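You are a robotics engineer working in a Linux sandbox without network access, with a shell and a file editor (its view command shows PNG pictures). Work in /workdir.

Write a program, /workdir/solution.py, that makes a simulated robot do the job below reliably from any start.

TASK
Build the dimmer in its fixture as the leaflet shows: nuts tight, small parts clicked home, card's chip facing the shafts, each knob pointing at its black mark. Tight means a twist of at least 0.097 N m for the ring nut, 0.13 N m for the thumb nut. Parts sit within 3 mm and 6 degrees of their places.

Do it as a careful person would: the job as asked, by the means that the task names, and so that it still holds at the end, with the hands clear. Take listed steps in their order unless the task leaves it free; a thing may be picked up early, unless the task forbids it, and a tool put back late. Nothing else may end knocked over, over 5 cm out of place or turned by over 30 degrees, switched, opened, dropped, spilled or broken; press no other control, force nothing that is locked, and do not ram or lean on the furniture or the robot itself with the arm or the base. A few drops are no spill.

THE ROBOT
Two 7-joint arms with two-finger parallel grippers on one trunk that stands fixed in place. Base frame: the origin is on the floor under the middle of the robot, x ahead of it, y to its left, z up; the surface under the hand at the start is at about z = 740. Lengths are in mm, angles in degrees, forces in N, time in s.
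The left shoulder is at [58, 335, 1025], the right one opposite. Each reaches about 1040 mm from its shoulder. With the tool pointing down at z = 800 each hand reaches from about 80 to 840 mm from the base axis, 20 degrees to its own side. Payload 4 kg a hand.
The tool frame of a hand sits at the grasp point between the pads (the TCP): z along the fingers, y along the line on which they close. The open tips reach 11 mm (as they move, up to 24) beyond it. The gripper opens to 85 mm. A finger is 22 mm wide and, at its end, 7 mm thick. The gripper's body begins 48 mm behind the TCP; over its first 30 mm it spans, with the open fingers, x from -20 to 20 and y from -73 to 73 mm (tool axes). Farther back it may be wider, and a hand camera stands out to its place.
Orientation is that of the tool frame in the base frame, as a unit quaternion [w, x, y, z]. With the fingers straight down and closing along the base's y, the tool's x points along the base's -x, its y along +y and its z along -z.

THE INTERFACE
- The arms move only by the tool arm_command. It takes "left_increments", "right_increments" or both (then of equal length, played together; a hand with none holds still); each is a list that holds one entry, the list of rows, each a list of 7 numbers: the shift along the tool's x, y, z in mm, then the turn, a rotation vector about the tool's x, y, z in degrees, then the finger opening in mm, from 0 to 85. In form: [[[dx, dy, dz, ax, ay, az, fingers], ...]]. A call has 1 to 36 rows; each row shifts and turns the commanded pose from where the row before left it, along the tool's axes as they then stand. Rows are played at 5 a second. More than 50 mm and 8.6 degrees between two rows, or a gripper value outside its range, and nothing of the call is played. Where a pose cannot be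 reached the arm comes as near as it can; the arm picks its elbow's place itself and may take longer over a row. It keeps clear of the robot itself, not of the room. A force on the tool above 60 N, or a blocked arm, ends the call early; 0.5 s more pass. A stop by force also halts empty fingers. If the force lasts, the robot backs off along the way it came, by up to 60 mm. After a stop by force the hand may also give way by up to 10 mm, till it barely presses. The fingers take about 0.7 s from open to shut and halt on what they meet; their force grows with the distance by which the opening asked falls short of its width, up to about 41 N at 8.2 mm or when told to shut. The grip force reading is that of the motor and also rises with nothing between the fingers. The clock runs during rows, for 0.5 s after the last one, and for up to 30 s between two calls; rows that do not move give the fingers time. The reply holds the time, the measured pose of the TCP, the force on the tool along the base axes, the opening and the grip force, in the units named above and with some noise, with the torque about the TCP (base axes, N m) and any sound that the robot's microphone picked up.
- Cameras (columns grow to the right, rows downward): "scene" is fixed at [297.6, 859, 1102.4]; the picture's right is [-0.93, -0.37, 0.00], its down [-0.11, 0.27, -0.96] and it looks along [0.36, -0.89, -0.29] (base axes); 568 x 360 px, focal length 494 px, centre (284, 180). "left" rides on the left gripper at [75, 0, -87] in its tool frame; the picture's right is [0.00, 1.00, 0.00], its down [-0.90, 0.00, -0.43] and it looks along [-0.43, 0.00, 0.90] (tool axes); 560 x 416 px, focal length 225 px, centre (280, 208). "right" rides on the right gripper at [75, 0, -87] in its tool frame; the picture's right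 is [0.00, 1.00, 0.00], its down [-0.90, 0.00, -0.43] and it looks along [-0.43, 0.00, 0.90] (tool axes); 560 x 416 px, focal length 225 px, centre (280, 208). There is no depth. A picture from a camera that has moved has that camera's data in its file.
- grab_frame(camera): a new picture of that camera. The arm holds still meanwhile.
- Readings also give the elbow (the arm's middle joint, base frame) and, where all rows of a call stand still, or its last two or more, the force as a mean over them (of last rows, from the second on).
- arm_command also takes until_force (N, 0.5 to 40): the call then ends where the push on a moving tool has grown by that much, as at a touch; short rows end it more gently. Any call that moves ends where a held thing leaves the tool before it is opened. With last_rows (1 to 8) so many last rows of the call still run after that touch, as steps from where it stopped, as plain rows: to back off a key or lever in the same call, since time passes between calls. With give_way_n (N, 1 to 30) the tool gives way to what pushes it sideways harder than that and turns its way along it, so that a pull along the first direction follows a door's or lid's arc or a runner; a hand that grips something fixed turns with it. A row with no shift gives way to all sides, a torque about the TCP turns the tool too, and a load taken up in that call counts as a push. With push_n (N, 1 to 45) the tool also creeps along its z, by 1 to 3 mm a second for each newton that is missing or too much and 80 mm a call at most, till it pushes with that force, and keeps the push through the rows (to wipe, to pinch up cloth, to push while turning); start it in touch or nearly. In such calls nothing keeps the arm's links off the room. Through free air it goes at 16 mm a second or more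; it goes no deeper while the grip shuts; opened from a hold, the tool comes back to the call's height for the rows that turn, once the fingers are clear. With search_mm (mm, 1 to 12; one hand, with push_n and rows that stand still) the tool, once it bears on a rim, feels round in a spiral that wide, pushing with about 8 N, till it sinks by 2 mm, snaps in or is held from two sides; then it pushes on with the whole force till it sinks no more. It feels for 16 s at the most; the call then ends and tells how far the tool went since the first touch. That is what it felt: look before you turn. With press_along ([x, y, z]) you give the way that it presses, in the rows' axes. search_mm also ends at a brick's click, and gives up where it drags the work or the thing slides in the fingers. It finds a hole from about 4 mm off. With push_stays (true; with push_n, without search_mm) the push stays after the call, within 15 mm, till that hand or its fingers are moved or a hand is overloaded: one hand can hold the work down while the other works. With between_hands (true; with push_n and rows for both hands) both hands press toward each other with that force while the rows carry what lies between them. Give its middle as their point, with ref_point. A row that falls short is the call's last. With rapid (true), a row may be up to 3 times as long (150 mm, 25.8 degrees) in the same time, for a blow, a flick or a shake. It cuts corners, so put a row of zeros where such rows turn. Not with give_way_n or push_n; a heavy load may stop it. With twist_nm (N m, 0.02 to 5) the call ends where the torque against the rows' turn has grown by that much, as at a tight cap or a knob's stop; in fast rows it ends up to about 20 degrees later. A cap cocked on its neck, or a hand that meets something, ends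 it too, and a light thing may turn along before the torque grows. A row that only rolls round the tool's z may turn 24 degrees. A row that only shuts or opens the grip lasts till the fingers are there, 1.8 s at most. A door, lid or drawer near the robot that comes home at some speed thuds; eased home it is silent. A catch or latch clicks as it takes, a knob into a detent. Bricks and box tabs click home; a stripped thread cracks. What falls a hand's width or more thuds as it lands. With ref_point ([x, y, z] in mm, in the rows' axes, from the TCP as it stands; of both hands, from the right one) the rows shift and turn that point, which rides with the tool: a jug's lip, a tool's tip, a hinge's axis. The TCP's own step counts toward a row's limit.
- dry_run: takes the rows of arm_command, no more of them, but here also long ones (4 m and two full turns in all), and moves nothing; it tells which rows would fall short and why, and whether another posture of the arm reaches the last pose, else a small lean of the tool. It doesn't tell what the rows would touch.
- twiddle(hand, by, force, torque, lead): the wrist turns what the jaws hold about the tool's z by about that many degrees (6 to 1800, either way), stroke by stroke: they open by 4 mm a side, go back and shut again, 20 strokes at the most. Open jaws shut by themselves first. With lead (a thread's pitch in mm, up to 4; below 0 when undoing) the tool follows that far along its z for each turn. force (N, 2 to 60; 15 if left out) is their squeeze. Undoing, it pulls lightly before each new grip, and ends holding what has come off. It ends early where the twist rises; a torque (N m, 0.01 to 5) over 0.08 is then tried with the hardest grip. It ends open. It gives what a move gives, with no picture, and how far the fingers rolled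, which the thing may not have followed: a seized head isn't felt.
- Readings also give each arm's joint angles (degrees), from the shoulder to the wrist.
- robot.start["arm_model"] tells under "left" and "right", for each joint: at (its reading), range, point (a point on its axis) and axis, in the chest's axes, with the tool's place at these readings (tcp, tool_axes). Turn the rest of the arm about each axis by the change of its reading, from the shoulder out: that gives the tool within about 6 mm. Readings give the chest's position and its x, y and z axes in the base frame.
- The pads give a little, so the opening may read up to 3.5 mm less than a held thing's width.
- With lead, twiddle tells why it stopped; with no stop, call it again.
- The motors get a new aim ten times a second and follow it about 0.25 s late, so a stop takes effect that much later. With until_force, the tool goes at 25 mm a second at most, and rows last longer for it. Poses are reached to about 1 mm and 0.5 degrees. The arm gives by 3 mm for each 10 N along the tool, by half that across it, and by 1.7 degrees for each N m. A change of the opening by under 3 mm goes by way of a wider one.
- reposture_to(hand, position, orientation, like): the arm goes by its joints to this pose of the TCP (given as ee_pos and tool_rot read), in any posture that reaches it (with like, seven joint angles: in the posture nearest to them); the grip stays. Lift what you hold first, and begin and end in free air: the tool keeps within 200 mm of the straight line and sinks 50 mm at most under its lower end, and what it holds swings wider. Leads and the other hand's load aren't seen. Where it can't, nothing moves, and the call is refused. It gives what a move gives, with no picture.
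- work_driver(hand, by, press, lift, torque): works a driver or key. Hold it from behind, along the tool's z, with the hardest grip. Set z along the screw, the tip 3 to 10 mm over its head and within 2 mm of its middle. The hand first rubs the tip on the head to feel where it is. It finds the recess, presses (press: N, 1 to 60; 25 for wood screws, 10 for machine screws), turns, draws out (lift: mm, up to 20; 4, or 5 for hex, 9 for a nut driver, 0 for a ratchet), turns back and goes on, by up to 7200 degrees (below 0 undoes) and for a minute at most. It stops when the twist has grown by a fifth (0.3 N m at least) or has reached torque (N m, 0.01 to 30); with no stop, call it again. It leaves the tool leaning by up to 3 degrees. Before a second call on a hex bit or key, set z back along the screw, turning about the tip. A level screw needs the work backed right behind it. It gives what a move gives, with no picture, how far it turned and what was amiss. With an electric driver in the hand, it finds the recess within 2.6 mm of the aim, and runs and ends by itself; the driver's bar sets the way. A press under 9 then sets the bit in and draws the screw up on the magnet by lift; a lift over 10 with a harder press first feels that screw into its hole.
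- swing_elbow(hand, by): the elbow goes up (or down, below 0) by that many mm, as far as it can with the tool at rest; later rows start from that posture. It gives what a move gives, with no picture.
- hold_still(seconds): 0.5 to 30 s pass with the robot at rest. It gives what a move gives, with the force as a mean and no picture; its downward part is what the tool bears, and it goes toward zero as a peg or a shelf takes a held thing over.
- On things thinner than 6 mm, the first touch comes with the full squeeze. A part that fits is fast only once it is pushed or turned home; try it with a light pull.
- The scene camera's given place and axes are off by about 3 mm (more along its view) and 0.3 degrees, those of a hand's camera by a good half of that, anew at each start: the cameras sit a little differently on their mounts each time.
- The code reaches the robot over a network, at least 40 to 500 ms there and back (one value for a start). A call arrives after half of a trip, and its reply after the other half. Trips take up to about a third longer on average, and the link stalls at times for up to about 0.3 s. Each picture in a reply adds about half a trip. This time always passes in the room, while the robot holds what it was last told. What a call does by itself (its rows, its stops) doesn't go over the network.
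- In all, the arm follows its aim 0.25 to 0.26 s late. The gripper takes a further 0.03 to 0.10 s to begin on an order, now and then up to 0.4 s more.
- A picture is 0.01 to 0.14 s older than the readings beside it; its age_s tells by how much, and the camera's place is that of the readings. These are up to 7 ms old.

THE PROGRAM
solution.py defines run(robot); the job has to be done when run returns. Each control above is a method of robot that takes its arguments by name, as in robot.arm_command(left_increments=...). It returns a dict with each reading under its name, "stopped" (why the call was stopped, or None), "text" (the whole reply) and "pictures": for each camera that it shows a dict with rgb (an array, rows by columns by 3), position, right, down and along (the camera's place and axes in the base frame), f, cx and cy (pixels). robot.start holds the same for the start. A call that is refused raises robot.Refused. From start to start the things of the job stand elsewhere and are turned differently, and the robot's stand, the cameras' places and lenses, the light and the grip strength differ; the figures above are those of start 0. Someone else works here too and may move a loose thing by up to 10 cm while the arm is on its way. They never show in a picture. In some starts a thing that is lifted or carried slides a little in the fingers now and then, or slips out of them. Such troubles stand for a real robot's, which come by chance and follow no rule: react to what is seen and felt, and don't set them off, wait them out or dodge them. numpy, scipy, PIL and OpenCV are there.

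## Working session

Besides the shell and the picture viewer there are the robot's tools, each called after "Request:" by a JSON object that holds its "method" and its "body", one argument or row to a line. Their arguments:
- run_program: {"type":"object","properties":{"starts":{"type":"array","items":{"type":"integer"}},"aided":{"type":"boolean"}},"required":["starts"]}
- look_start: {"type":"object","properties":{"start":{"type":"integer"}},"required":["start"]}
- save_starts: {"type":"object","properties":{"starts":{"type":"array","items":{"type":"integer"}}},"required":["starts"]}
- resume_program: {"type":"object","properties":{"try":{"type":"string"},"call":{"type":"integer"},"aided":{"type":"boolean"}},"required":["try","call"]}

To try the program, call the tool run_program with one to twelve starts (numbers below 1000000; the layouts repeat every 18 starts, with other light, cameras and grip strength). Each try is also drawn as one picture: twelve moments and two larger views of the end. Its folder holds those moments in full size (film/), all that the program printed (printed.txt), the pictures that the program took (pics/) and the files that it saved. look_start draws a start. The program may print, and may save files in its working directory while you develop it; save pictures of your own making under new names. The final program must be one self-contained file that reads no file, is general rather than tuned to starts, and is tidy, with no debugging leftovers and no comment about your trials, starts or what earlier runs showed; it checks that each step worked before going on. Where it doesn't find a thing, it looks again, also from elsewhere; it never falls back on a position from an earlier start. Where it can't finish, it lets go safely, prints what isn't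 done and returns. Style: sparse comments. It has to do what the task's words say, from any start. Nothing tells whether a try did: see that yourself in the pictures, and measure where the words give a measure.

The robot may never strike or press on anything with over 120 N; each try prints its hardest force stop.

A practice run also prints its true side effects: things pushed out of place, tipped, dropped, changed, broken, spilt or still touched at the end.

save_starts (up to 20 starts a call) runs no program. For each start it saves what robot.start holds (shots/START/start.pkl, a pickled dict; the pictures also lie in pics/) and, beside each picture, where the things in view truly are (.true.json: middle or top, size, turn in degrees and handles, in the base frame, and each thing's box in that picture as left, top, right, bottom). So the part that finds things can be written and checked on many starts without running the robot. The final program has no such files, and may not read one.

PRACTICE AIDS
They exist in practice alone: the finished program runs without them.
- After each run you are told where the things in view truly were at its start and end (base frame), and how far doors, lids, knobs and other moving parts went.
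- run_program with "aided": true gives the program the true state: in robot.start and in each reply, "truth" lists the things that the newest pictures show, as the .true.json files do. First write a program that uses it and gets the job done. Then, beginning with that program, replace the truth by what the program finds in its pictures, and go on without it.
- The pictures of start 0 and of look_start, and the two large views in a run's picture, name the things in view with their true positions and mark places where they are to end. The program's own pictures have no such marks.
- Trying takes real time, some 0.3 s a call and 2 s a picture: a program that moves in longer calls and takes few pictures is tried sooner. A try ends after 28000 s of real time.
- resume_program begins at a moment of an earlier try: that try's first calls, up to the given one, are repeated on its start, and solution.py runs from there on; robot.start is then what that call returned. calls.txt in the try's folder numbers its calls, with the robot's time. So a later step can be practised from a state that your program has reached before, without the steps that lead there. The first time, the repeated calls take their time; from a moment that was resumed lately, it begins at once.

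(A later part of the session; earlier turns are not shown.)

```bash
cd /workdir && cat src/e_find.py
```

```text
# ---------------------------------------------------------------- finding things

CELL = 4.0


def seen_from_above(views, colours, middle, height):
    """A grid of points at this height over the bench, and the share of views in which each has these colours."""
    P = middle + np.stack([*np.mgrid[-100:101, -140:141] * CELL, np.full((201, 281), height)], 2)
    total, seen = np.zeros((2, *P.shape[:2]), np.float32)
    for view in views:
        u = view.project(P).astype(np.float32)
        labels = cv2.remap(view.labels, u, None, cv2.INTER_NEAREST, borderValue=LABEL["hidden"])
        total += coloured(labels, colours)
        seen += labels != LABEL["hidden"]
    return P, np.where(seen > 0, total / np.maximum(seen, 1), 0.25).astype(np.float32)


def slab_guesses(kind, views, middle, count):
    """Poses at which a large part's top face fits the colours seen from above."""
    _, _, z, hx, hy, hz = kind.shape.boxes[0]
    P, chart = seen_from_above(views, kind.colours, middle, z + hz)
    n = int((np.hypot(hx, hy) + 12) / CELL)
    Q = np.stack([*np.mgrid[-n:n + 1, -n:n + 1] * CELL, np.zeros((2 * n + 1, 2 * n + 1))], 2)
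    yaws, scores = np.arange(-88, 92, 4), []
    for yaw in yaws:
        out = abs(Q @ rot(Z * yaw))[..., :2] - (hx, hy)
        face = (out.max(2) < 0) & (out.max(2) > (-12 if kind is fixture_kind else -hx))
        bands = [(abs(out[..., k] - 8) < 5) & (out[..., 1 - k] < 0) for k in (0, 1)]
        scores.append(np.minimum(*[cv2.filter2D(chart, -1, np.float32(face / face.sum() - band / band.sum()))
                                   for band in bands]))
    best, yaw = np.max(scores, 0), yaws[np.argmax(scores, 0)]
    for _ in range(count):
        peak = np.unravel_index(best.argmax(), best.shape)
        if best[peak] > 0.2:
            yield flat(*P[peak][:2], middle[2], yaw[peak]), best[peak]
        best[np.linalg.norm(P - P[peak], axis=2) < 70] = 0


def settle_on(thing, views, others=(), span=5.0, turn=3.0):
    """The part nearby on the same floor, as its edges show it."""
    kind, angles = thing.kind, np.arange(-turn, turn + 0.1, 1.5 if thing.kind.large else 6)
    poses = [T @ thing.rest for T in turned(thing.ground, angles)]
    T, _ = sweep(kind.shape, poses, grid(span, max(span / 6, 0.6)), views, others)
    T = fit(kind.shape, T, views, frame=T @ inv(thing.rest), others=others)
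    return Thing(kind, T, support(kind.shape, T, views, others)[0], thing.fall)


def find_large(kind, views, middle, others=()):
    found = []
    for T, _ in slab_guesses(kind, views, middle, 4):
        if clearance(apply(T, [(0, 0, 1)]), others) > 0:
            near = [view for view in views if view.shows(apply(T, kind.shape.points[::5])).mean() > 0.2]
            found += [settle_on(Thing(kind, guess), near, others, 12, 4.5) for guess in turned(T, (0, 180)) if near]
        if found and max(thing.score for thing in found) > 0.6:
            break
    return max(found, key=lambda thing: thing.score, default=None)


def fit_askew(kind, place, roll, views):
    """The raised or tilted pose over this place on the bench that suits the edges best."""
    poses = [place @ pose(R=rot(Z * yaw) @ rot((pitch, roll, 0)))
             for pitch, yaw in lattice(range(-18, 19, 6), (-6, -2, 2, 6))]
    poses = [shifted(T, Z * (place[2, 3] - apply(T, kind.shape.skin)[:, 2].min())) for T in poses]
    shifts = lattice(range(-15, 16, 3), range(-9, 10, 3), range(0, 45, 4)) @ place[:3, :3].T
    return fit(kind.shape, sweep(kind.shape, poses, shifts, views)[0], views, (20,) * 6, (6, 5, 4, 4, 3, 3, 2, 2, 1.5))


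def find_askew(kind, views, middle, others):
    """A large part that has fallen into the fixture or onto other things."""
    guesses = [Thing(kind, shifted(T, -Z * height), score) for height in (0, 15, 30)
               for T, score in slab_guesses(kind, views, middle + Z * height, 4) if T[0, 3] < middle[0] + 280]
    best = Thing(kind, others[0].pose, 0.0)
    for guess in [best, *distinct(guesses, 0, 30)[:4]]:
        seen = [view.shows(apply(guess.pose, kind.shape.points[::5])).mean() for view in views]
        near = [views[k] for k in np.argsort(seen)[-3:] if seen[k] > 0.3]
        for place, roll in itertools.product(turned(guess.pose, (0, 180)) if near else (), (0, -16, 16)):
            T = fit_askew(kind, place, roll, near)
            share = max(silhouette(view, kind, T) or 0 for view in views)
            score = support(kind.shape, T, near, others)[0] * min(share / 0.45, 1)
            if score > best.score and apply(T, kind.shape.skin)[:, 2].min() > middle[2] - 5:
                best = Thing(kind, T, score)
        if best.score > 0.64:
            break
    return best


def floor_under(p, table, others):
    """The height of the bench at p, or of the large thing that lies there."""
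    heights = [table]
    for shape, T in others:
        x, y, _ = apply(inv(T), p)
        heights += [T[2, 3] + z + hz for bx, by, z, hx, hy, hz in shape.boxes
                    if hx > 20 and abs(x - bx) < hx and abs(y - by) < hy]
    return max(heights)


def silhouette(view, kind, T, bench_around=False):
    """The share of the part's colours on its face, less that just outside its outline; None if too little shows."""
    corners = view.project(apply(T, kind.shape.skin))
    low, high = np.floor(corners.min(0) - 6).astype(int), np.ceil(corners.max(0) + 7).astype(int)
    if (low < -6).any() or (high > view.size + 6).any():
        return None
    low, high = np.maximum(low, 0), np.minimum(high, view.size)
    labels = view.labels[low[1]:high[1], low[0]:high[0]]

    def paint(solids):
        mask = np.zeros(labels.shape, np.uint8)
        for P in solids:
            u = np.rint(8 * (view.project(apply(T, P)) - low)).astype(np.int32)
            cv2.fillConvexPoly(mask, cv2.convexHull(u), 1, shift=3)
        return mask

    whole, upright = paint(kind.shape.solids), T[2, 2] > 0.9
    face = paint(kind.face.solids) if kind.face and upright else whole
    inside = cv2.erode(face, None) > paint([bore(kind)] if kind.bore and upright else [])
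    band = cv2.dilate(whole, None, iterations=3) > cv2.dilate(whole, None)
    clear, own = labels != LABEL["hidden"], coloured(labels, kind.colours)
    if (inside & clear).sum() <= 0.7 * inside.sum() or not (band & clear).any():
        return None
    ground = (labels[band & clear] == LABEL["bench"]).mean() if bench_around else 1
    return (own[inside & clear].mean() - own[band & clear].mean()) * min(0.6 + ground, 1)


def bore(kind):
    return kind.bore * around(ROUND) + Z * kind.shape.bounds[1][2]


def hull(pixels):
    """The middle and the area of the pixels' convex hull."""
    m = cv2.moments(cv2.convexHull(pixels.astype(np.float32)))
    return np.array([m["m10"], m["m01"]]) / (m["m00"] + 1e-9), m["m00"]


def blobs(mask):
    mask = cv2.morphologyEx(mask.astype(np.uint8), cv2.MORPH_OPEN, np.ones((2, 2), np.uint8))
    contours = cv2.findContours(mask, cv2.RETR_LIST, cv2.CHAIN_APPROX_SIMPLE)[0]
    return [hull(contour - 0.5) for contour in contours if cv2.contourArea(contour, True) < -2]


def on_bench(p, middle):
    return abs(p[0] - middle[0]) < 400 and abs(p[1] - middle[1]) < 560


def small_guesses(kind, view, middle, others):
    """Poses at which a blob of the part's colour, or a nut's dark hole, has about the right size."""
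    signs = [(shape.skin, coloured(view.labels, kind.colours)) for shape in (kind.shape, kind.face) if shape]
    if kind.bore:
        signs.append((bore(kind), view.holes))
    low = [thing for thing in others if thing.kind in (fixture_kind, tray_kind)]
    for P, mask in signs:
        for pixel, area in blobs(mask):
            p = view.meets(pixel, middle[2] + P[:, 2].mean())
            if on_bench(p, middle):
                T = flat(*p[:2], floor_under(p, middle[2], low))
                centre, expected = hull(view.project(apply(T, P)))
                if 0.35 * expected < area < 1.8 * expected:
                    yield shifted(T, p - view.meets(centre, p[2]))


def hole_light(view, kind, T):
    """The brightness of the middle of a part's top, as a share of that around it."""
    top = Z * kind.shape.skin[:, 2].max()
    middle, rim = (view.colour(apply(T, top + r * around(np.arange(0, 360, 30)))).sum(1) for r in (1.0, 5.6))
    return middle.mean() / (np.median(rim) + 1)


def pointer(view, T):
    """The heading of the white line on a knob's top, and how clearly it stands out."""
    radii, across = np.arange(2.0, 7.6, 0.5), np.arange(-2.5, 2.6, 0.25)
    angles = np.arange(0, 360, 4)
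    white = view.colour(apply(T, Z * 18.3 + radii[:, None, None] * around(angles))).min(2)
    ground, along = np.median(white), np.percentile(white, 35, axis=0)
    angle, aside = angles[white.mean(0).argmax()], 0.0
    for _ in range(3):
        out, side = around([angle, angle + 90])
        P = Z * 18.3 + radii[:, None, None] * out + (across + aside)[:, None] * side
        strip = view.colour(apply(T, P)).min(2) - ground
        weight = np.maximum(strip - 0.4 * strip.max(1, keepdims=True), 1e-3)
        trust = np.minimum(weight.max(1), np.median(weight.max(1))) ** 2
        slope, aside = np.polyfit(radii, aside + (weight * across).sum(1) / weight.sum(1), 1, w=trust)
        angle += np.degrees(slope)
    return heading(T[:3, :3] @ around(angle)), (along.max() - ground) / (along.max() + 1)


def gloss(view, T):
    """How brightly the lights are mirrored in a lens's dome."""
    P = grid(4.6, 0.4)
    white = view.colour(apply(T, Z * 16.5 + P[np.linalg.norm(P, axis=1) < 4.6])).min(1)
    return np.percentile(white, 96) - np.percentile(white, 30)


def shows_pins(view, T):
    return view.glints[view.pixels(apply(T, grid(13, 1) + Z * 13))].sum() > 5


def marks_seen(view, kind, T):
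    """For each of the part's marks that faces the camera, whether it shows."""
    found = []
    for points, colours in kind.marks:
        pixels = view.pixels(apply(T, points), [(kind.shape, T)])
        found += list(coloured(view.labels[pixels], colours) if colours else view.glints[pixels])
    return found


def sighting(kind, view, T, table, others):
    """The part near T in this view, scored by outline, edges and marks."""
    if kind.period:
        thing = settle_on(Thing(kind, T), [view], others, 1.5, 90)
    else:
        T = fit(kind.shape, T, [view], (20, 20, 0, 0, 0, 0), (2, 1.5, 1.5), others=others)
        thing = Thing(kind, T, support(kind.shape, T, [view], others)[0])
    thing.score = (silhouette(view, kind, thing.pose, T[2, 3] < table + 1) or 0) * min(0.3 + thing.score, 1)
    if (hole_light(view, kind, thing.pose) < 0.6) != (kind in NUTS):
        thing.score *= 0.4
    if kind.shape in (KNOB, RELAY):
        angle, clearly = pointer(view, thing.pose)
        if (clearly > 0.2) != (kind.shape is KNOB):
            thing.score *= 0.6
        if kind.shape is KNOB:
            thing.pose = flat(*thing.at, angle)
    if kind.shape is LENS and gloss(view, thing.pose) < 45 or kind is relay_kind and shows_pins(view, thing.pose):
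        thing.score *= 0.69
    return thing


def distinct(things, least, gap=12):
    kept = []
    for thing in sorted(things, key=lambda thing: -thing.score):
        if thing.score > least and all(apart(thing.ground, other.ground) > gap for other in kept):
            kept.append(thing)
    return kept


def find_small(views, middle, others, near=lambda p: True):
    """The small parts that stand upright in these views, the surest first; near tells which places count."""
    found = []
    for kind, view in itertools.product(SMALL, views):
        for T in small_guesses(kind, view, middle, others):
            if not near(T[:3, 3]):
                continue
            heights = [10 if other.kind is tray_kind and kind.shape is LENS else 4 for other in others]
            free = all(clearance(apply(T, [Z * height]), [other]) > 3 for height, other in zip(heights, others))
            in_sight = view.shows(apply(T, [Z * kind.shape.bounds[1][2]]), others)[0]
            if free and in_sight and (silhouette(view, kind, T) or 0) > 0.3:
                thing = sighting(kind, view, T, middle[2], others)
                agree = [silhouette(second, kind, thing.pose) for second in views if second is not view
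                         and second.shows(apply(thing.pose, kind.shape.skin), others).mean() > 0.8]
                agree = [share for share in agree if share is not None]
                thing.score *= np.clip(0.6 + np.mean(agree), 0.6, 1) if agree else 0.95
                found.append(thing)
    return distinct(found, 0.45)


def fallen_guesses(kind, view, middle, others, near):
    """For each blob of the part's colour and each way to lie, the pose that fills the blob best."""
    levels = {middle[2], *[T[2, 3] + z + hz for shape, T in others for _, _, z, hx, _, hz in shape.boxes if hx > 20]}
    for pixel, area in blobs(coloured(view.labels, kind.colours)):
        for level in sorted(levels, reverse=True):
            p = view.meets(pixel, level + 4)
            if floor_under(p, middle[2], others) >= level:
                break
        for fall, rest in enumerate(kind.rests if near(p) else ()):
            found = []
            for yaw in range(0, 360, 20 if kind.period or abs(rest[2, 2]) < 0.9 else 360):
                T = flat(*p[:2], level, yaw) @ rest
                centre, expected = hull(view.project(apply(T, kind.shape.skin)))
                if not 0.25 * expected < area < 2.5 * expected:
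                    break
                T = shifted(T, p - view.meets(centre, p[2]))
                found.append(Thing(kind, T, silhouette(view, kind, T) or 0, fall))
            best = max(found, key=lambda thing: thing.score, default=None)
            if best and best.score > 0.3:
                yield best
                yield Thing(kind, turned(best.ground, [180])[0] @ rest, best.score, fall)


def judge(thing, views, others):
    """Scores a part by how well its outline, edges and marks agree with the views."""
    kind, T, upright = thing.kind, thing.pose, thing.ground
    shares = [share for share in (silhouette(view, kind, T) for view in views) if share is not None]
    thing.score = np.mean(shares) * min(0.3 + support(kind.shape, T, views, others)[0], 1) if shares else 0.0
    marks = [seen for view in views for seen in marks_seen(view, kind, T)]
    thing.score *= 0.6 + np.mean(marks) if marks and thing.fall else 1
    if kind is ring_kind and T[2, 2] < -0.9:
        thing.score = 0.0  # its ends look alike; only the thread tells them apart
    if kind.shape is KNOB and abs(T[2, 2]) > 0.9:
        angle, clearly = max((pointer(view, upright) for view in views), key=lambda reading: reading[1])
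        thing.score *= 1 if (clearly > 0.3) == (not thing.fall) else 0.6
        thing.pose = T if thing.fall else flat(*thing.at, angle)
    return thing


def find_fallen(kind, views, middle, others, near):
    """Parts of this kind however they lie, the surest first; near tells which places count."""
    guesses = [thing for view in views for thing in fallen_guesses(kind, view, middle, others, near)]
    found = []
    for guess in sorted(guesses, key=lambda thing: -thing.score)[:40]:
        seeing = [view for view in views if view.shows(apply(guess.pose, kind.shape.skin) + Z, others).mean() > 0.7]
        if seeing:
            found.append(judge(settle_on(guess, seeing, others, 2.5, 12), seeing, others))
    return distinct(found, 0.3)
```

```bash
cd /workdir && sed -n 1,380p src/f_job.py
```

```text
# ---------------------------------------------------------------- the job

@dataclasses.dataclass(eq=False)
class Step:
    """A part and its seat on the base part; rim is the height over the seat at which it first can touch."""
    name: str
    kind: Kind
    base: Kind
    seat: np.ndarray
    rim: float
    push: float = 0.0
    thread: float = 0.0
    pitch: float = 0.0
    torque: float = 0.0

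    @property
    def top(self):
        return self.kind.shape.bounds[1][2]


MARK = 135.0
CLICKS = ("snap", "click")
STEPS = [
    Step("board", board_kind, fixture_kind, flat(0, 0, 20), 7),
    Step("relay", relay_kind, board_kind, flat(13, 40, 2.5), 4.5, push=18),
    Step("card", card_kind, board_kind, flat(13, 0, 2), 5.3, push=14),
    Step("fuse", fuse_kind, board_kind, flat(13, -40.6, 9.5), 6.5, push=26),
    Step("cover", cover_kind, fixture_kind, flat(0, 0, 14), 55),
    *[Step(f"{side} thumb nut", thumb_kind, fixture_kind, flat(0, y, 44), 13, thread=4.8, pitch=0.8, torque=0.13)
      for side, y in (("left", STUD_Y), ("right", -STUD_Y))],
    *[Step(f"ring nut of the {colour} channel", ring_kind, board_kind, flat(SHAFT_X, y, 24), 25,
           thread=5.4, pitch=0.9, torque=0.097) for colour, y in CHANNELS.items()],
    *[Step(f"{colour} lens", lens_kinds[colour], cover_kind, flat(LENS_X, y, 24), 6, push=12)
      for colour, y in CHANNELS.items()],
    *[Step(f"{colour} knob", knob_kinds[colour], board_kind, flat(SHAFT_X, y, 35, MARK), 14, push=15)
      for colour, y in CHANNELS.items()],
]
IN_TRAY = {card_kind: flat(25, 45, 4), fuse_kind: flat(24.5, -45, 15.3)}
# Places to look from, beside the fixture: x, y outward, height, yaw, lean.
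STATIONS = [(-50, 215, 160, 10, 0), (50, 215, 150, 179, 25), (-95, 125, 160, -15, 0), (70, 335, 150, 170, 25),
            (-75, 345, 160, 35, 0), (70, 125, 150, 190, 30)]
FIXTURE_VIEWS = [(30, 50, 95, 0, 30), (20, 50, 110, 0, 0), (-10, 40, 110, 90, 0), (-30, 50, 110, 179, 12)]
PARK = (-120, 400, 160, 170, 0)
BENCH = np.array([600.0, 0.0, 740.0])


def top(thing):
    return apply(thing.pose, thing.kind.shape.skin)[:, 2].max()


class Job:
    def __init__(self, robot):
        self.robot = robot
        self.arms = [Arm(robot, name) for name in ("left", "right")]
        self.middle = BENCH
        self.built, self.loose, self.views = [Thing(fixture_kind, np.eye(4))], [], []
        self.in_tray, self.dismissed, self.lying = set(IN_TRAY), [], []
        self.placed, self.wary, self.rolled = False, False, 0.0

    # ------------------------------------------------------------ moving

    def assembly(self, arm):
        return [Thing(thing.kind, arm.fixture @ thing.pose) for thing in self.built]

    @property
    def frame(self):
        """The fixture's pose for planning; each arm has its own, which differs a little."""
        return self.arms[0].fixture

    def heard(self, *sounds):
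        return any(sound in arm.sounds for arm in self.arms for sound in sounds)

    def listen_anew(self):
        for arm in self.arms:
            arm.sounds = ""

    def other(self, arm):
        return self.arms[arm is self.arms[0]]

    def handiest(self, T):
        """The arm to work at this pose in the fixture's frame, and the place as that arm has it."""
        def cost(arm):
            tool = downward(apply(arm.fixture, T[:3, 3]) + Z * 25)
            return max(arm.stretch(tool), 715) + apart(arm.now, tool) / 100

        arm = min(self.arms, key=cost)
        return arm, apply(arm.fixture, T[:3, 3])

    def station(self, arm, x, y, height, yaw, lean):
        return arm.eased(downward(self.middle + (x, y * arm.side, height), yaw * arm.side, lean))

    def headroom(self, arm, T, P):
        """How far the tool has to rise from T for its points P to pass over everything."""
        P = apply(T, P)
        least = 86 if not arm.load else 24 if any(thing.kind is cover_kind for thing in self.built) else 34
        rise = self.middle[2] + least - P[:, 2].min()
        for thing in self.assembly(arm) + self.loose if arm.load else ():
            Q, (low, high) = apply(inv(thing.ground), P), thing.kind.shape.bounds
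            over = ((Q > low - 22) & (Q < high + 22))[:, :2].all(1)
            if over.any():
                rise = max(rise, top(thing) + 12 - P[over, 2].min())
        return rise

    def route(self, arm, target):
        """Up, across at a safe height and down again, keeping away from the leaflet behind the fixture."""
        corners = []
        if apart(arm.aim, target) > 60:
            corners = [shifted(T, -X * max(T[0, 3] - self.middle[0] - 40, 0)) for T in (arm.aim, target)]
        path = arm.path([*corners, target], 17 if arm.load else 28)
        P = gripper(round(max(arm.width, arm.fingers))).skin[::3]
        if arm.load:
            P = np.vstack([P, apply(arm.load.pose, arm.load.kind.shape.skin)])
        heights = np.array([T[2, 3] + self.headroom(arm, arm.eased(T, REACH + 2), P) for T in path])
        steps = abs(np.subtract.outer(*[np.arange(len(path))] * 2))
        heights = (heights - 12 * np.maximum(steps - 1, 0)).max(1)
        if not arm.load:
            heights = np.maximum(heights, [T[2, 3] for T in path])
        return [arm.eased(pose((*T[:2, 3], z), T[:3, :3]), REACH + 2) for T, z in zip(path, heights)]

    def travel(self, arm, target, fingers=None):
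        """Takes the tool to the target, or with a load to a place above it; the other hand keeps away."""
        other = self.other(arm)
        if apart(other.now, self.station(other, *PARK)) > 40:
            self.travel_alone(other, self.station(other, *PARK))
        self.travel_alone(arm, target, fingers)

    def travel_alone(self, arm, target, fingers=None):
        way = self.route(arm, target)
        reply = arm.go(*way, *[target] * (not arm.load), fingers=fingers, speed=21 if arm.load else 32, rest=3)
        self.check_grip(arm)
        if reply["stopped"] or apart(arm.now, target) > 12:
            raise Trouble(f"the {arm.name} hand did not get to its place: {reply['stopped']}")

    def both_to(self, station):
        moves = {}
        for arm in self.arms:
            target = self.station(arm, *station)
            moves[arm] = arm.rows(self.route(arm, target) + [target], 85)
        together(moves, rest=3)

    # ------------------------------------------------------------ looking

    def find_fixture(self):
        pictures = self.robot.start["pictures"]
        views = [View(arm.eye, pictures[arm.name], arm.width) for arm in self.arms]
        views.append(View(Eye(pictures["scene"], np.eye(4)), pictures["scene"]))
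        for station in STATIONS:
            for T, _ in slab_guesses(fixture_kind, views, BENCH, 1):
                self.middle = T[:3, 3]
                if all(self.calibrate(arm, T) for arm in self.arms):
                    self.middle = np.mean([arm.fixture[:3, 3] for arm in self.arms], 0)
                    return
            self.middle = BENCH
            self.both_to(station)
            views = views[-4:] + [arm.look() for arm in self.arms]
        raise Trouble("the fixture was not found")

    def calibrate(self, arm, T):
        views = []
        for station in FIXTURE_VIEWS:
            self.travel(arm, self.station(arm, *station))
            views.append(arm.look())
        arm.eye.errors = np.zeros(7)
        arm.fixture = calibrate(arm.eye, sweep(FIXTURE, turned(T, range(-4, 5, 2)), grid(10, 1.5), views)[0], views)
        return support(FIXTURE, arm.fixture, views)[0] > 0.55

    def large(self, arm):
        return self.assembly(arm) + [thing for thing in self.loose if thing.kind.large]

    def survey(self, wanted):
        """Looks over the bench from one pair of places after another, till a part of this kind is seen."""
        self.loose, self.views, seen = [], [], []
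        if wanted.large and self.wary:
            seen += self.look_round(*self.handiest(np.eye(4)), 170)
        for k in range(0, len(STATIONS), 2):
            views = []
            for station in STATIONS[k:k + 2]:
                self.both_to(station)
                views += [arm.look() for arm in self.arms]
            self.views, seen = self.views or views, seen + views
            for kind in (tray_kind, cover_kind, board_kind):
                if all(thing.kind is not kind for thing in self.built + self.loose):
                    self.loose += self.large_part(kind, views, seen if kind is wanted and self.wary else ())
            self.note(find_small(views, self.middle, self.large(self.arms[0])))
            if not self.candidates(wanted) and not wanted.large:
                self.note(self.fallen(wanted, seen, lambda p: on_bench(p, self.middle)))
            if self.candidates(wanted):
                return
        self.in_tray, self.dismissed = set(IN_TRAY), []
        raise Trouble(f"no {wanted.name} was found")

    def large_part(self, kind, views, after_fall):
        """The part, if it lies flat in the views or askew in those taken after a fall."""
        others = self.large(self.arms[0])
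        found = find_large(kind, views, self.middle, others)
        score = found.score if found else 0
        if after_fall and score < 0.7:
            askew = find_askew(kind, after_fall, self.middle, others)
            if askew.score > max(score + 0.05, 0.52):
                return [askew]
        return [found] if score > 0.45 else []

    def fallen(self, kind, views, near):
        """Parts of this kind in any position, where nothing else is known to stand."""
        arm = self.arms[0]
        taken = [thing for thing in self.assembly(arm) + self.loose if not thing.kind.large and thing.score > 0.75]

        def vacant(p):
            return near(p) and clearance(p[None], taken) > 3

        return find_fallen(kind, views, self.middle, self.large(arm), vacant)

    def note(self, things):
        """Takes up what was seen. Where a part's ends look alike, which is which is remembered."""
        for thing in things:
            if thing.kind is ring_kind or thing.kind.shape is KNOB and thing.lies and not thing.inverted:
                if any(apart(thing.pose, T) < 25 and thing.pose[:3, 2] @ T[:3, 2] < -0.5 for T in self.lying):
                    thing.turn_over()
                self.lying += [thing.pose] if thing.lies else []
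        self.loose = [old for old in self.loose if old.kind.large
                      or all(apart(old.ground, new.ground) > 12 for new in things)] + things

    def candidates(self, kind):
        if kind in self.in_tray:
            return [Thing(kind, thing.pose @ IN_TRAY[kind]) for thing in self.loose if thing.kind is tray_kind]
        return [thing for thing in self.loose if thing.kind is kind and thing.score > 0.5
                and all(apart(thing.pose, T) > 20 for T in self.dismissed)]

    def look_round(self, arm, p, height=75):
        """Pictures of the place p from up to three sides."""
        for yaw in (180, 110, 250):
            tool = arm.eased(downward(p + Z * height, arm.bearing(p) + yaw))
            self.travel(arm, arm.eased(shifted(tool, unit(tool[:3, 0] * (1, 1, 0)) * -25)), 85)
            yield arm.look()

    def look_closely(self, arm, thing):
        """Renews what is known of the things around the part, and returns it as it now stands."""
        kind, view = thing.kind, arm.look()
        in_tray = kind in self.in_tray
        for old in [old for old in self.loose if old.kind.large and apart(old.pose, thing.pose) < 100]:
            self.loose.remove(old)
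            needed = old.kind is (tray_kind if in_tray else kind)
            new = settle_on(old, [view], self.large(arm))
            if new.score < 0.5 and needed:
                new = find_large(old.kind, [view], self.middle, self.large(arm))
            self.loose += [new] if new and new.score > 0.45 else [] if needed else [old]
        self.loose = [other for other in self.loose if other is not thing]

        def near(p):
            return np.linalg.norm(p[:2] - thing.at[:2]) < 150

        def nearest():
            found = [new for new in self.candidates(kind) if near(new.at)]
            return min(found, key=lambda new: apart(new.pose, thing.pose), default=None)

        self.note(find_small([view], self.middle, self.large(arm), near))
        seen = nearest()
        if in_tray and seen and kind is card_kind and (silhouette(view, kind, seen.pose) or 0) < 0.3:
            self.in_tray.discard(kind)
            in_tray = seen = None
        sure = seen and seen.score > 0.7 and apart(seen.pose, thing.pose) < 12 and not thing.fall and not self.wary
        if not (sure or in_tray or kind.large):
            self.loose = [other for other in self.loose if other is not seen]
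            self.note(self.fallen(kind, [view, *self.look_round(arm, (seen or thing).at)], near))
            seen = nearest()
        return seen

    # ------------------------------------------------------------ planning

    def obstacles(self, thing=None):
        return self.assembly(self.arms[0]) + [other for other in self.loose if other is not thing]

    def meeting(self, taker, hold):
        """The part's pose for a handover: both hands lean alike, each from its own side, above everything."""
        half = between(hold.tool[:3, 2], -Z) / 2
        ways = [rot(X * -half * taker.side) @ Z, rot(X * half * taker.side) @ -Z]
        R = Rotation.align_vectors(ways, [Z, hold.tool[:3, 2]])[0].as_matrix()
        low = apply(pose(R=R) @ hold.tool, gripper(round(hold.width)).skin)[:, 2].min()
        return pose((np.clip(self.middle[0] - 110, 480, 560), self.middle[1], self.middle[2] + 90 - low), R)

    def plan(self, thing, goals, before=None):
        """How to bring the part to one of the goals; one that lies goes from hand to hand."""
        kind, here = thing.kind, self.obstacles(before or thing)
        fixed = [part for part in self.assembly(self.arms[0]) if (kind, part.kind) != (fuse_kind, card_kind)]
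        if not thing.lies:
            return choose(self.arms, kind.grips, thing.pose, goals, here, fixed)
        best = Plan()
        for giver, hold in itertools.product(self.arms, stub_grips(thing)):
            taker, opening = self.other(giver), hold.width + SPARE
            T = self.meeting(taker, hold)
            cost = hold.cost + posture_cost(giver, thing.pose @ hold.tool, opening, here)
            if cost < best.cost and giver.reaches(T @ hold.tool):
                ends = goals if kind is card_kind else turned(pose(T[:3, 3]), range(0, 360, 90))
                then = choose([taker], high_grips(kind, hold), T, ends, [(gripper(round(hold.width)), T @ hold.tool)],
                              fixed)
                if cost + then.cost < best.cost:
                    best = Plan(cost + then.cost, giver, hold, T, then)
        return best

    def free_spots(self, thing):
        """Level poses on the bench at which the survey showed nothing but bench, the handiest first."""
        low, high = thing.kind.shape.bounds if thing.kind.large else np.outer((-1, 1), (22, 22, 0))
        P = lattice(np.arange(low[0] - 16, high[0] + 20, 8), np.arange(low[1] - 16, high[1] + 20, 8), [0])
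        cells, share = seen_from_above(self.views, ("bench",), self.middle, 0)
        own = thing.kind.shape.distance(apply(inv(thing.pose), cells.reshape(-1, 3))).reshape(share.shape) < 6
        free, spots, large = (share > 0.3) | own, [], thing.kind.large
        for other in self.loose:
            if other is not thing and not other.kind.large:
                free &= np.linalg.norm(cells - other.at, axis=2) > 14
        for x, y, yaw in lattice(range(-180, 161, 20), range(-400, 381, 20), range(0, 180, 15 if large else 45)):
            T = flat(*self.middle + (x, y, 0), yaw)
            i, j = np.rint((apply(T, P) - cells[0, 0])[:, :2].T / CELL).astype(int)
            if free[i.clip(0, free.shape[0] - 1), j.clip(0, free.shape[1] - 1)].all():
                spots += turned(T, (0, 180))
        near = thing.pose if large else pose(self.middle - X * 110)
        spots.sort(key=lambda T: apart(T, near) + 5 * max(
            min(np.linalg.norm((T[:3, 3] - arm.shoulder)[:2]) for arm in self.arms) - 640, 0))
        alike = 25 if thing.kind.period or thing.lies or thing.kind.shape is KNOB else 180
        kept = []
        for T in spots:
            if len(kept) < 60 and all(apart(T, U) > 50 or between(T[:3, 0], U[:3, 0]) > alike for U in kept):
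                kept.append(T)
                yield T

    def plan_stop(self, thing, goals):
        """A plan for setting the part down where it can be gripped anew."""
        rough, here, best = rough_grips(thing), self.obstacles(thing), Plan()
        fall = thing.fall if thing.lies else 0
        for tried, spot in enumerate(self.free_spots(thing)):
            there = Thing(thing.kind, spot @ thing.kind.rests[fall], fall=fall)
            if self.plan(there, goals, thing).cost < 18:
                plan = choose(self.arms, rough, thing.pose, [there.pose], here, here)
                best = min(best, plan, key=lambda plan: plan.cost)
            if best.cost < 12 + tried / 2:
                break
        return best

    def plan_tipping(self, thing):
        """A plan for letting the part go nearly a quarter turn closer to upright, or else for moving it."""
        here, spots, best = self.obstacles(thing), list(self.free_spots(thing))[:32], Plan()
        starts = turned(thing.pose, range(0, 360, thing.kind.period or 45)) if thing.inverted else [thing.pose]
        for turn, above, choices in ((75, 7, corner_grips(thing)), (0, 0, rough_grips(thing))):
            end = pose(R=rot(Y * -turn)) @ thing.rest
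            end = shifted(end, Z * (above - apply(end, thing.kind.shape.skin)[:, 2].min()))
            for T in starts if best.cost > 30 else ():
                plan = choose(self.arms, choices, T, [spot @ end for spot in spots], here, here)
                if plan.cost < best.cost:
                    best, thing.pose = plan, T
        return best

    # ------------------------------------------------------------ fetching

    def fetch(self, kind, goals):
        """Picks up a part of this kind with a grip that suits one of the goals; returns that plan."""
        for _ in range(12):
            if not self.candidates(kind):
                self.survey(kind)
            thing = min(self.candidates(kind), key=lambda thing: apart(thing.pose, goals[0])
                        - 2000 * min(thing.score, 0.7) + 500 * thing.lies)
            if thing.inverted or thing.lies and not kind.stub:
                plan, direct = self.plan_tipping(thing), None
            else:
                plan = direct = self.plan(thing, goals)
                if plan.cost > 25 and kind not in self.in_tray:
                    plan = min(plan, self.plan_stop(thing, goals), key=lambda plan: plan.cost)
            if plan.arm is None:
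                self.dismissed.append(thing.pose)
                raise Trouble(f"the {kind.name} is out of reach")
            arm, seen = plan.arm, self.approach(plan, thing)
            if seen is None:
                continue
            # A fuse that fell back may lie askew on its holder; it shows well only on the bench.
            unsure = kind is fuse_kind and kind in self.in_tray and self.wary
            self.take(arm, seen, plan.grip)
            if plan.then:
                arm = self.hand_over(plan)
            if unsure or plan.then and kind is not card_kind:
                self.set_aside(arm)
```

```bash
cd /workdir && sed -n 381,722p src/f_job.py; cat src/z_dev.py
```

```text
            elif plan is direct:
                return plan.then or plan
            else:
                self.put_down(arm, plan.goal)
        raise Trouble(f"the {kind.name} could not be picked up")

    def approach(self, plan, thing):
        """Hovers over the part and returns it as it now stands, unless that calls for another plan."""
        arm, kind, tool = plan.arm, thing.kind, thing.pose @ plan.grip.tool
        up = max(42, self.middle[2] + 56 + tip_depth(plan.grip.width) - tool[2, 3])
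        hover, opening = arm.eased(shifted(tool, Z * up)), min(plan.grip.width + 24, 85)
        self.travel(arm, hover, opening)
        seen = self.look_closely(arm, thing)
        if seen is None:
            self.dismissed += [thing.pose] if thing.score < 0.7 or self.wary and kind not in IN_TRAY else []
            return None
        if abs(seen.pose[2, 2]) > 0.9 and kind.period < 360 and (seen.fall or kind.shape is not KNOB):
            turn = wrap(heading(thing.pose[:3, 0]) - heading(seen.pose[:3, 0]))
            seen.pose = turned(seen.pose, [180 * round(turn / 180) if kind.period else turn])[0]
        if apart(seen.ground, thing.ground) > 12 or np.linalg.norm(rotvec(inv(thing.pose) @ seen.pose)) > 15:
            return None
        if arm.error(hover)[0] > 5:
            self.travel(arm, hover, opening)
        return seen

    def grasp(self, arm, thing, grip, way):
        """Comes in against the direction way and shuts the fingers on the part."""
        tool, opening = thing.pose @ grip.tool, grip.width + SPARE
        tips = apply(tool, Z * tip_depth(grip.width)) @ way - 11 * abs(tool[:3, 0] @ way)
        clear = min((apply(thing.pose, thing.kind.shape.skin) @ way).max() - tips + 4, (arm.at - tool[:3, 3]) @ way)
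        arm.go(arm.eased(shifted(tool, way * clear), REACH + 2), fingers=opening, speed=5, rest=3, until_force=6)
        if not arm.reply["stopped"]:
            arm.settle(tool, 0.9, 2, speed=5, until_force=5)
        if arm.error(tool)[0] > 2.5:
            raise Trouble(f"the fingers did not get round the {thing.kind.name}")
        arm.grip(0)
        slack = {fuse_kind: 1.2, cover_kind: 5}.get(thing.kind, 2)
        if not grip.width - min(slack, 2.5) < arm.width < grip.width + slack:
            width = arm.width
            arm.grip(max(opening, width + RELEASE))
            raise Trouble(f"the fingers closed to {width} mm on the {thing.kind.name}")
        miss = apply(inv(arm.now), tool[:3, 3]) * (1, 0, 1)
        arm.load = Thing(thing.kind, pose(miss) @ inv(grip.tool), fall=thing.fall if thing.lies else 0)
        arm.held = arm.width

    def take(self, arm, thing, grip):
        self.in_tray.discard(thing.kind)
        self.grasp(arm, thing, grip, thing.ground[:3, 2])
        self.lying = [T for T in self.lying if apart(T, thing.pose) > 25]
        self.loose = [other for other in self.loose if other is not thing]
        arm.go(shifted(arm.aim, Z * 12), speed=4)
        self.check_grip(arm)

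    def check_grip(self, arm):
        if arm.load and (arm.width < arm.held - 2.5 or "left the tool" in (arm.reply["stopped"] or "")):
            raise Trouble(f"the {arm.load.kind.name} slipped in the fingers or out of them")

    def hand_over(self, plan):
        giver, taker, grip = plan.arm, plan.then.arm, plan.then.grip
        self.travel(giver, plan.goal @ inv(giver.load.pose))
        giver.settle(plan.goal @ inv(giver.load.pose), speed=15)
        self.check_grip(giver)
        thing = Thing(giver.load.kind, giver.now @ giver.load.pose)
        self.travel_alone(taker, shifted(thing.pose @ grip.tool, thing.pose[:3, 2] * 50), grip.width + SPARE)
        self.grasp(taker, thing, grip, thing.pose[:3, 2])
        self.let_go(giver, 50, -giver.now[:3, 2])
        self.check_grip(taker)
        return taker

    def set_aside(self, arm):
        """Puts the held part on a free piece of bench, or the upright card back into its slot."""
        thing, others = Thing(arm.load.kind, arm.now @ arm.load.pose, fall=arm.load.fall), self.obstacles()
        slotted = thing.kind is card_kind and not thing.fall
        slots = [tray.pose @ IN_TRAY[card_kind] for tray in others if tray.kind is tray_kind and slotted]
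        for T in itertools.chain(slots, (spot @ thing.rest for spot in self.free_spots(thing))):
            if posture_cost(arm, T @ inv(arm.load.pose), arm.held + SPARE, others) < 14:
                self.put_down(arm, T)
                self.in_tray |= {card_kind} if any(T is slot for slot in slots) else set()
                return
        raise Trouble(f"there is no free place for the {thing.kind.name}")

    def put_down(self, arm, T):
        tool = T @ inv(arm.load.pose)
        self.travel(arm, tool)
        arm.go(shifted(tool, Z * 14), speed=5, until_force=4)
        if not arm.reply["stopped"]:
            arm.go(shifted(tool, -Z * 10), speed=1.5, until_force=3)
        self.note([arm.load.kind.at_rest(T, self.middle[2])])
        self.let_go(arm)

    def let_go(self, arm, far=45, way=Z, aside=None):
        arm.load = None
        arm.grip(min(arm.width + RELEASE, 85))
        if aside is not None:
            arm.go(shifted(arm.aim, aside), rest=2)
        arm.go(shifted(arm.aim, way * 6), arm.eased(shifted(arm.aim, way * far), REACH + 2), speed=10, rest=3)

    # ------------------------------------------------------------ fitting

    def see_load(self, arm):
        """Finds out whether the part has slid or turned in the fingers."""
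        view = arm.look()
        kind, T = arm.load.kind, view.tool @ arm.load.pose
        frame = flat(*apply(view.tool, Z * 18), heading(cross(view.tool[:3, 1], Z)))
        tipped = [frame @ pose(R=rot(Y * a)) @ inv(frame) @ T for a in (range(-8, 9) if kind.large else [0])]
        U = sweep(kind.shape, tipped, -np.outer(np.arange(0, 12 if kind.large else 6, 0.5), Z), [view])[0]
        loose = (1, 0, 4, 0, 3, 0.5) if kind.large else (0.3, 0, 4, 0, 0, 0)
        U = fit(kind.shape, T, [view], loose, frame=frame, start=U)
        gain = support(kind.shape, U, [view])[0] - support(kind.shape, T, [view])[0]
        if kind.large and gain > -0.05 or kind is not fuse_kind and gain > 0.15 and T[2, 3] - U[2, 3] > 2.5:
            arm.load.pose = inv(view.tool) @ U
        if kind.shape is KNOB:
            angle, clearly = pointer(view, view.tool @ arm.load.pose)
            if clearly > 0.2 and abs(wrap(angle - heading(T[:3, 0]))) > 3.5:
                raise Trouble(f"the {kind.name} points another way than it did")

    def insert(self, arm, step, seat):
        """Brings the held part onto its seat, a nut onto its thread, the fuse into the mouth of its clips."""
        self.travel(arm, seat @ inv(arm.load.pose))
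        for attempt, aside in enumerate((0, 0, 1.5, -1.5, 3, -3) if step.kind is fuse_kind else (0, 0, 0)):
            arm.settle(arm.eased(shifted(seat @ inv(arm.load.pose), Z * (step.rim + 9)), REACH + 2), 1.5, 2,
                       speed=5, until_force=5)
            self.check_grip(arm)
            self.see_load(arm)
            tool = shifted(seat, X * aside) @ inv(arm.load.pose)
            arm.settle(arm.eased(shifted(tool, Z * (step.rim + 3)), REACH + 4), 0.6, 3, speed=3)
            if step.rim > 40:
                arm.go(shifted(tool, Z * 30), speed=4, until_force=4, rest=2)
            arm.go(shifted(tool, -Z * 2.5), speed=1.5, until_force=4)
            self.check_grip(arm)
            if step.kind is ring_kind and not attempt and arm.at[2] < tool[2, 3] + 2:
                arm.load.turn_over()
                raise Trouble(f"the {step.name} slid over its thread: it is upside down")
            sunk = tool[2, 3] + step.thread + (5.3 if step.kind is fuse_kind else 1.5)
            if not self.heard(*CLICKS) and step.kind is not fuse_kind and (step.push or arm.at[2] > sunk):
                arm.play([arm.still()] * 3, push_n=step.push or 9, search_mm=2.5 + 1.5 * attempt,
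                         press_along=[float(v) for v in -arm.now[2, :3]])
                self.check_grip(arm)
            if self.heard(*CLICKS) or arm.at[2] < sunk:
                return
            arm.go(shifted(arm.aim, Z * (tool[2, 3] + step.rim + 4 - arm.aim[2, 3])), speed=4)
        raise Trouble(f"the {step.name} did not go into its place")

    def seats(self, step):
        seat = self.frame @ next(thing for thing in self.built if thing.kind is step.base).pose @ step.seat
        return turned(seat, range(0, 360, 360 if step.kind.shape is KNOB else step.kind.period or 15))

    def place(self, step, plan):
        kind, arm, seat = step.kind, plan.arm, plan.arm.fixture @ inv(self.frame) @ plan.goal
        self.listen_anew()
        self.insert(arm, step, seat)
        # The back of a finger at the fuse's end would brush the card and pull it out.
        self.let_go(arm, aside=-Y * RELEASE / 2 if kind is fuse_kind else None)
        if kind.large:
            view, others = arm.look(), self.assembly(arm)
            seat = fit(kind.shape, seat, [view], (0.5, 0.5, 0, 0, 0, 0.3), others=others)
            if support(kind.shape, seat, [view], others)[0] < 0.45:
                raise Trouble(f"the {step.name} does not sit as it should")
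        self.built.append(Thing(kind, inv(arm.fixture) @ seat))
        self.placed, self.rolled = True, 0.0

    def unplace(self):
        self.built.pop()
        self.placed = False

    def press_home(self, step):
        """Presses on the part with the shut finger tips, and tells whether it is home."""
        arm, p = self.handiest(self.built[STEPS.index(step) + 1].pose)
        tool = arm.over(p + Z * step.top, 180, 0)
        self.travel(arm, arm.eased(shifted(tool, Z * 45)), 0)
        arm.settle(shifted(tool, Z * 10), speed=5, until_force=5)
        self.listen_anew()
        arm.go(shifted(tool, -Z * 4), speed=1.5, until_force=3)
        if arm.reply["stopped"] and not self.heard(*CLICKS):
            arm.go(shifted(tool, -Z * (GIVE * step.push + 3)), speed=1.5, until_force=step.push)
        home = self.heard(*CLICKS) or abs(arm.at[2] - tool[2, 3]) < 1.5
        arm.go(shifted(arm.aim, Z * 8), speed=4)
        arm.go(arm.eased(shifted(tool, Z * 45), REACH + 2), speed=10, rest=3)
        arm.grip(40)
        return home

    def shows_part(self):
        """Whether the last part's colour is seen in its place, if need be from several sides."""
        thing = self.built[-1]
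        arm, p = self.handiest(thing.pose)
        shares = (silhouette(view, thing.kind, arm.fixture @ thing.pose) or 0
                  for view in itertools.chain([arm.look()], self.look_round(arm, p, 90)))
        return any(share > (0.15 if thing.kind.shape is LENS else 0.35) for share in shares)

    def screw_down(self, step):
        """Turns a nut till the twist has twice risen to well over the least that is asked."""
        arm, p = self.handiest(self.built[-1].pose)
        width, yaw, full = step.kind.grips[0].width, arm.bearing(p) + 255, 360 * step.thread / step.pitch
        p, stiff, stops = p + Z * (2.5 if step.kind is ring_kind else 4.5), False, 0
        self.travel(arm, arm.eased(arm.over(p + Z * 45, yaw, width)), width + SPARE)
        for stroke in range(12):
            up = max(step.thread - step.pitch * self.rolled / 360, 1.0)
            arm.settle(arm.over(p + Z * up, yaw, width), 0.7, 3, fingers=width + SPARE, speed=5, until_force=5)
            if arm.reply["stopped"]:
                raise Trouble(f"the fingers did not get round the {step.name}")
            if not stroke:
                margin = float(np.clip(arm.grip(0)[arm.name + "_grasp_force"] / 22, 1.25, 1.5))
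                if abs(arm.width - width) > 2:
                    self.unplace()
                    raise Trouble(f"the {step.name} is not on its thread")
                arm.grip(width + SPARE)
            crossed = stiff and self.rolled < 0.7 * full
            way, turn = (-1, 150) if crossed else (1, 60 if stiff else 900 if self.rolled < full + 360 else 360)
            reply = arm.read(self.robot.twiddle(hand=arm.name, by=way * turn, lead=way * step.pitch,
                                                torque=step.torque * margin))
            arm.aim, arm.fingers = arm.now, min(arm.width, 85)
            self.rolled += way * abs(reply["fingers rolled"])
            stiff = not crossed and any(words in (reply["stopped"] or "") for words in ("torque asked", "too hard"))
            if stiff:
                stops += 1
            elif self.rolled < full:
                stops = 0
            else:
                margin = max(margin - 0.05, 1.1)  # weak fingers slip before the twist gets that high
            if stops > 1:
                return self.let_go(arm)
        raise Trouble(f"the {step.name} did not come tight")

    def check_pointer(self, step):
        """A fitted knob cannot be turned: one that is off its mark is pulled off and set on anew."""
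        seat = self.built[-1].pose
        arm, p = self.handiest(seat)
        readings = (pointer(view, arm.fixture @ seat) for view in self.look_round(arm, p, 70))
        angle = next((angle for angle, clearly in readings if clearly > 0.2), None)
        if angle is None:
            raise Trouble(f"the pointer of the {step.name} was not seen")
        off = wrap(angle - heading((arm.fixture @ seat)[:3, 0]))
        if abs(off) < 4.8:
            return
        seat, others = turned(seat, [off])[0], self.assembly(self.arms[0])[:-1]
        plan = choose(self.arms, step.kind.grips, self.frame @ seat, self.seats(step), others, others)
        if plan.arm:
            arm, knob = plan.arm, Thing(step.kind, plan.arm.fixture @ seat)
            self.travel(arm, arm.eased(shifted(knob.pose @ plan.grip.tool, Z * 42)), plan.grip.width + SPARE)
            self.grasp(arm, knob, plan.grip, Z)
            self.listen_anew()
            arm.go(shifted(arm.aim, Z * 8), speed=2, until_force=25, rest=2)
            if self.heard("pop"):
                self.unplace()
                arm.go(shifted(arm.aim, Z * (step.rim + 4)), speed=2)
                self.place(step, plan)
            else:
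                arm.go(knob.pose @ plan.grip.tool, speed=1.5, until_force=15, rest=2)
                self.let_go(arm)
        raise Trouble(f"the {step.name} was {off:.0f} degrees off its mark")

    def do(self, step):
        if not self.placed:
            self.place(step, self.fetch(step.kind, self.seats(step)))
        popped = self.heard("pop")
        if step.thread:
            self.screw_down(step)
        elif step.push:
            home = self.heard(*CLICKS) or self.press_home(step)
            if not self.shows_part():
                self.unplace()
                raise Trouble(f"the {step.name} is not in its place")
            if not home:
                raise Trouble(f"the {step.name} did not click home")
        if popped or self.heard("pop"):
            self.mend(step)
        if step.kind.shape is KNOB:
            self.check_pointer(step)
        self.placed, self.dismissed = False, []

    def mend(self, step):
        """Something has popped out of its catch: presses on each part that lies open."""
        for earlier in itertools.takewhile(lambda earlier: not earlier.kind.large, STEPS[STEPS.index(step)::-1]):
            if earlier.push and not self.press_home(earlier):
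                raise Trouble(f"the {earlier.name} has come loose")

    # ------------------------------------------------------------ recovering

    def retreat(self, arm, always=False):
        """Opens a hand and takes it away from the bench or from the other hand."""
        if np.linalg.norm(arm.at - self.other(arm).at) < 120:
            self.let_go(arm, 35, -arm.now[:3, 2])
        elif always or arm.at[2] < self.middle[2] + 110:
            self.let_go(arm, 35)

    def abandon(self, arm):
        """Lets go of a part that is no longer held as it was; one that still hangs in the fingers is lowered first."""
        if arm.width > 1.2:
            arm.go(shifted(arm.aim, Z * (self.middle[2] + 25 - arm.at[2])), speed=3, until_force=3)
        self.retreat(arm, always=True)

    def back_off(self):
        """Puts down what a hand still holds, and raises the hands."""
        for arm in self.arms:
            if arm.load and arm.grip(0)[arm.name + "_width"] < (arm.held - 2.5 if arm.load.kind.large else 1.2):
                self.abandon(arm)
        for arm in sorted(self.arms, key=lambda arm: arm.load is not None):
            if arm.load:
                arm.held = arm.width
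                arm.go(arm.eased(shifted(arm.aim, Z * 5), REACH + 2), speed=4)
            else:
                self.retreat(arm)
            if arm.cramped:
                arm.go_home()
            if arm.load:
                self.set_aside(arm)
        self.loose = []

    def persist(self, name, action, *arguments):
        """Tries an action a few times, backing off after each failure."""
        for attempt in range(8):
            self.wary = attempt > 0
            try:
                if self.wary:
                    self.back_off()
                return action(*arguments)
            except Exception as trouble:
                print(f"{name}: {trouble}")
        raise Trouble(f"gave up on the {name}")

    def withdraw(self):
        try:
            self.back_off()
            self.both_to(PARK)
        except Exception as trouble:
            print(f"withdrawing: {trouble}")
            for arm in self.arms:
                if arm.load:
                    self.abandon(arm)
                self.retreat(arm)


def run(robot):
    job, left = Job(robot), list(STEPS)
    try:
        job.persist("fixture", job.find_fixture)
        while left:
            job.persist(left[0].name, job.do, left[0])
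            left.pop(0)
    except Trouble as trouble:
        print(f"{trouble}; not done:", ", ".join(step.name for step in left))
    job.withdraw()
import pickle as _pk, os as _os, time as _tm
np.set_printoptions(precision=2, suppress=True, linewidth=200)
_out = open('out.txt', 'w')
def say(*a): print(*a, file=_out, flush=True)
def six(T): return np.concatenate([T[:3, 3], rotvec(T)])
class Recorder:
    def __init__(s, robot, n=0):
        s.robot, s.start, s.Refused, s.n, s.pics = robot, robot.start, robot.Refused, n, 0
        s.file = open('calls.pkl', 'wb'); _pk.dump(('start', {}, robot.start), s.file); s.file.flush(); s.truth = {}
    def __getattr__(s, name):
        def call(**kw):
            try: r = getattr(s.robot, name)(**kw)
            except s.Refused as e:
                say('   REFUSED', name, e); _pk.dump((name, kw, str(e)), s.file); raise
            s.n += 1
            keep = dict(r)
            if r.get('pictures'): keep['pictures'] = {c: {**p, 'rgb': cv2.imencode('.png', p['rgb'][..., ::-1])[1]} for c, p in r['pictures'].items()}
            _pk.dump((name, kw, keep), s.file); s.file.flush()
            opt = ' '.join(f'{k[0]}{len(v[0])}' if k.endswith('increments') else f'{k}={v}' for k, v in kw.items() if k not in ('position', 'orientation'))
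            line = f'   #{s.n} {name[:3]} {opt}'
            if name == 'grab_frame': line += f' pic{s.pics}'; s.pics += 1
            hands = [h for h in ('left', 'right') if h + '_increments' in kw or kw.get('hand') == h]
            if 't' in r:
                line += f" t={r['t']}"
                for h in hands if len(hands) == 1 else []: line += f" {r[h+'_ee_pos']} F{r[h+'_force']} w{r[h+'_width']} g{r[h+'_grasp_force']}"
            if r.get('stopped'): line += ' STOP ' + str(r['stopped'])
            extra = [l for l in r.get('text', '').split('\n') if l.strip() and not l.startswith(('left_', 'right_', 't:', 'chest', 'left ', 'right ')) and l != r.get('stopped') and l not in str(r.get('stopped'))]
            if name != 'grab_frame' and extra: line += ' | ' + ' | '.join(extra)
            say(line.replace('the force on the tool changed by as much as was asked', 'force').replace("; the commanded pose now lies on the row's line, as far along as the tool got", ' [line]').replace('; the commanded pose is now the measured one', ' [meas]').replace('stopped in ', '').replace(' (right hand)', '').replace(' (left hand)', ''))
            return r
        return call
```

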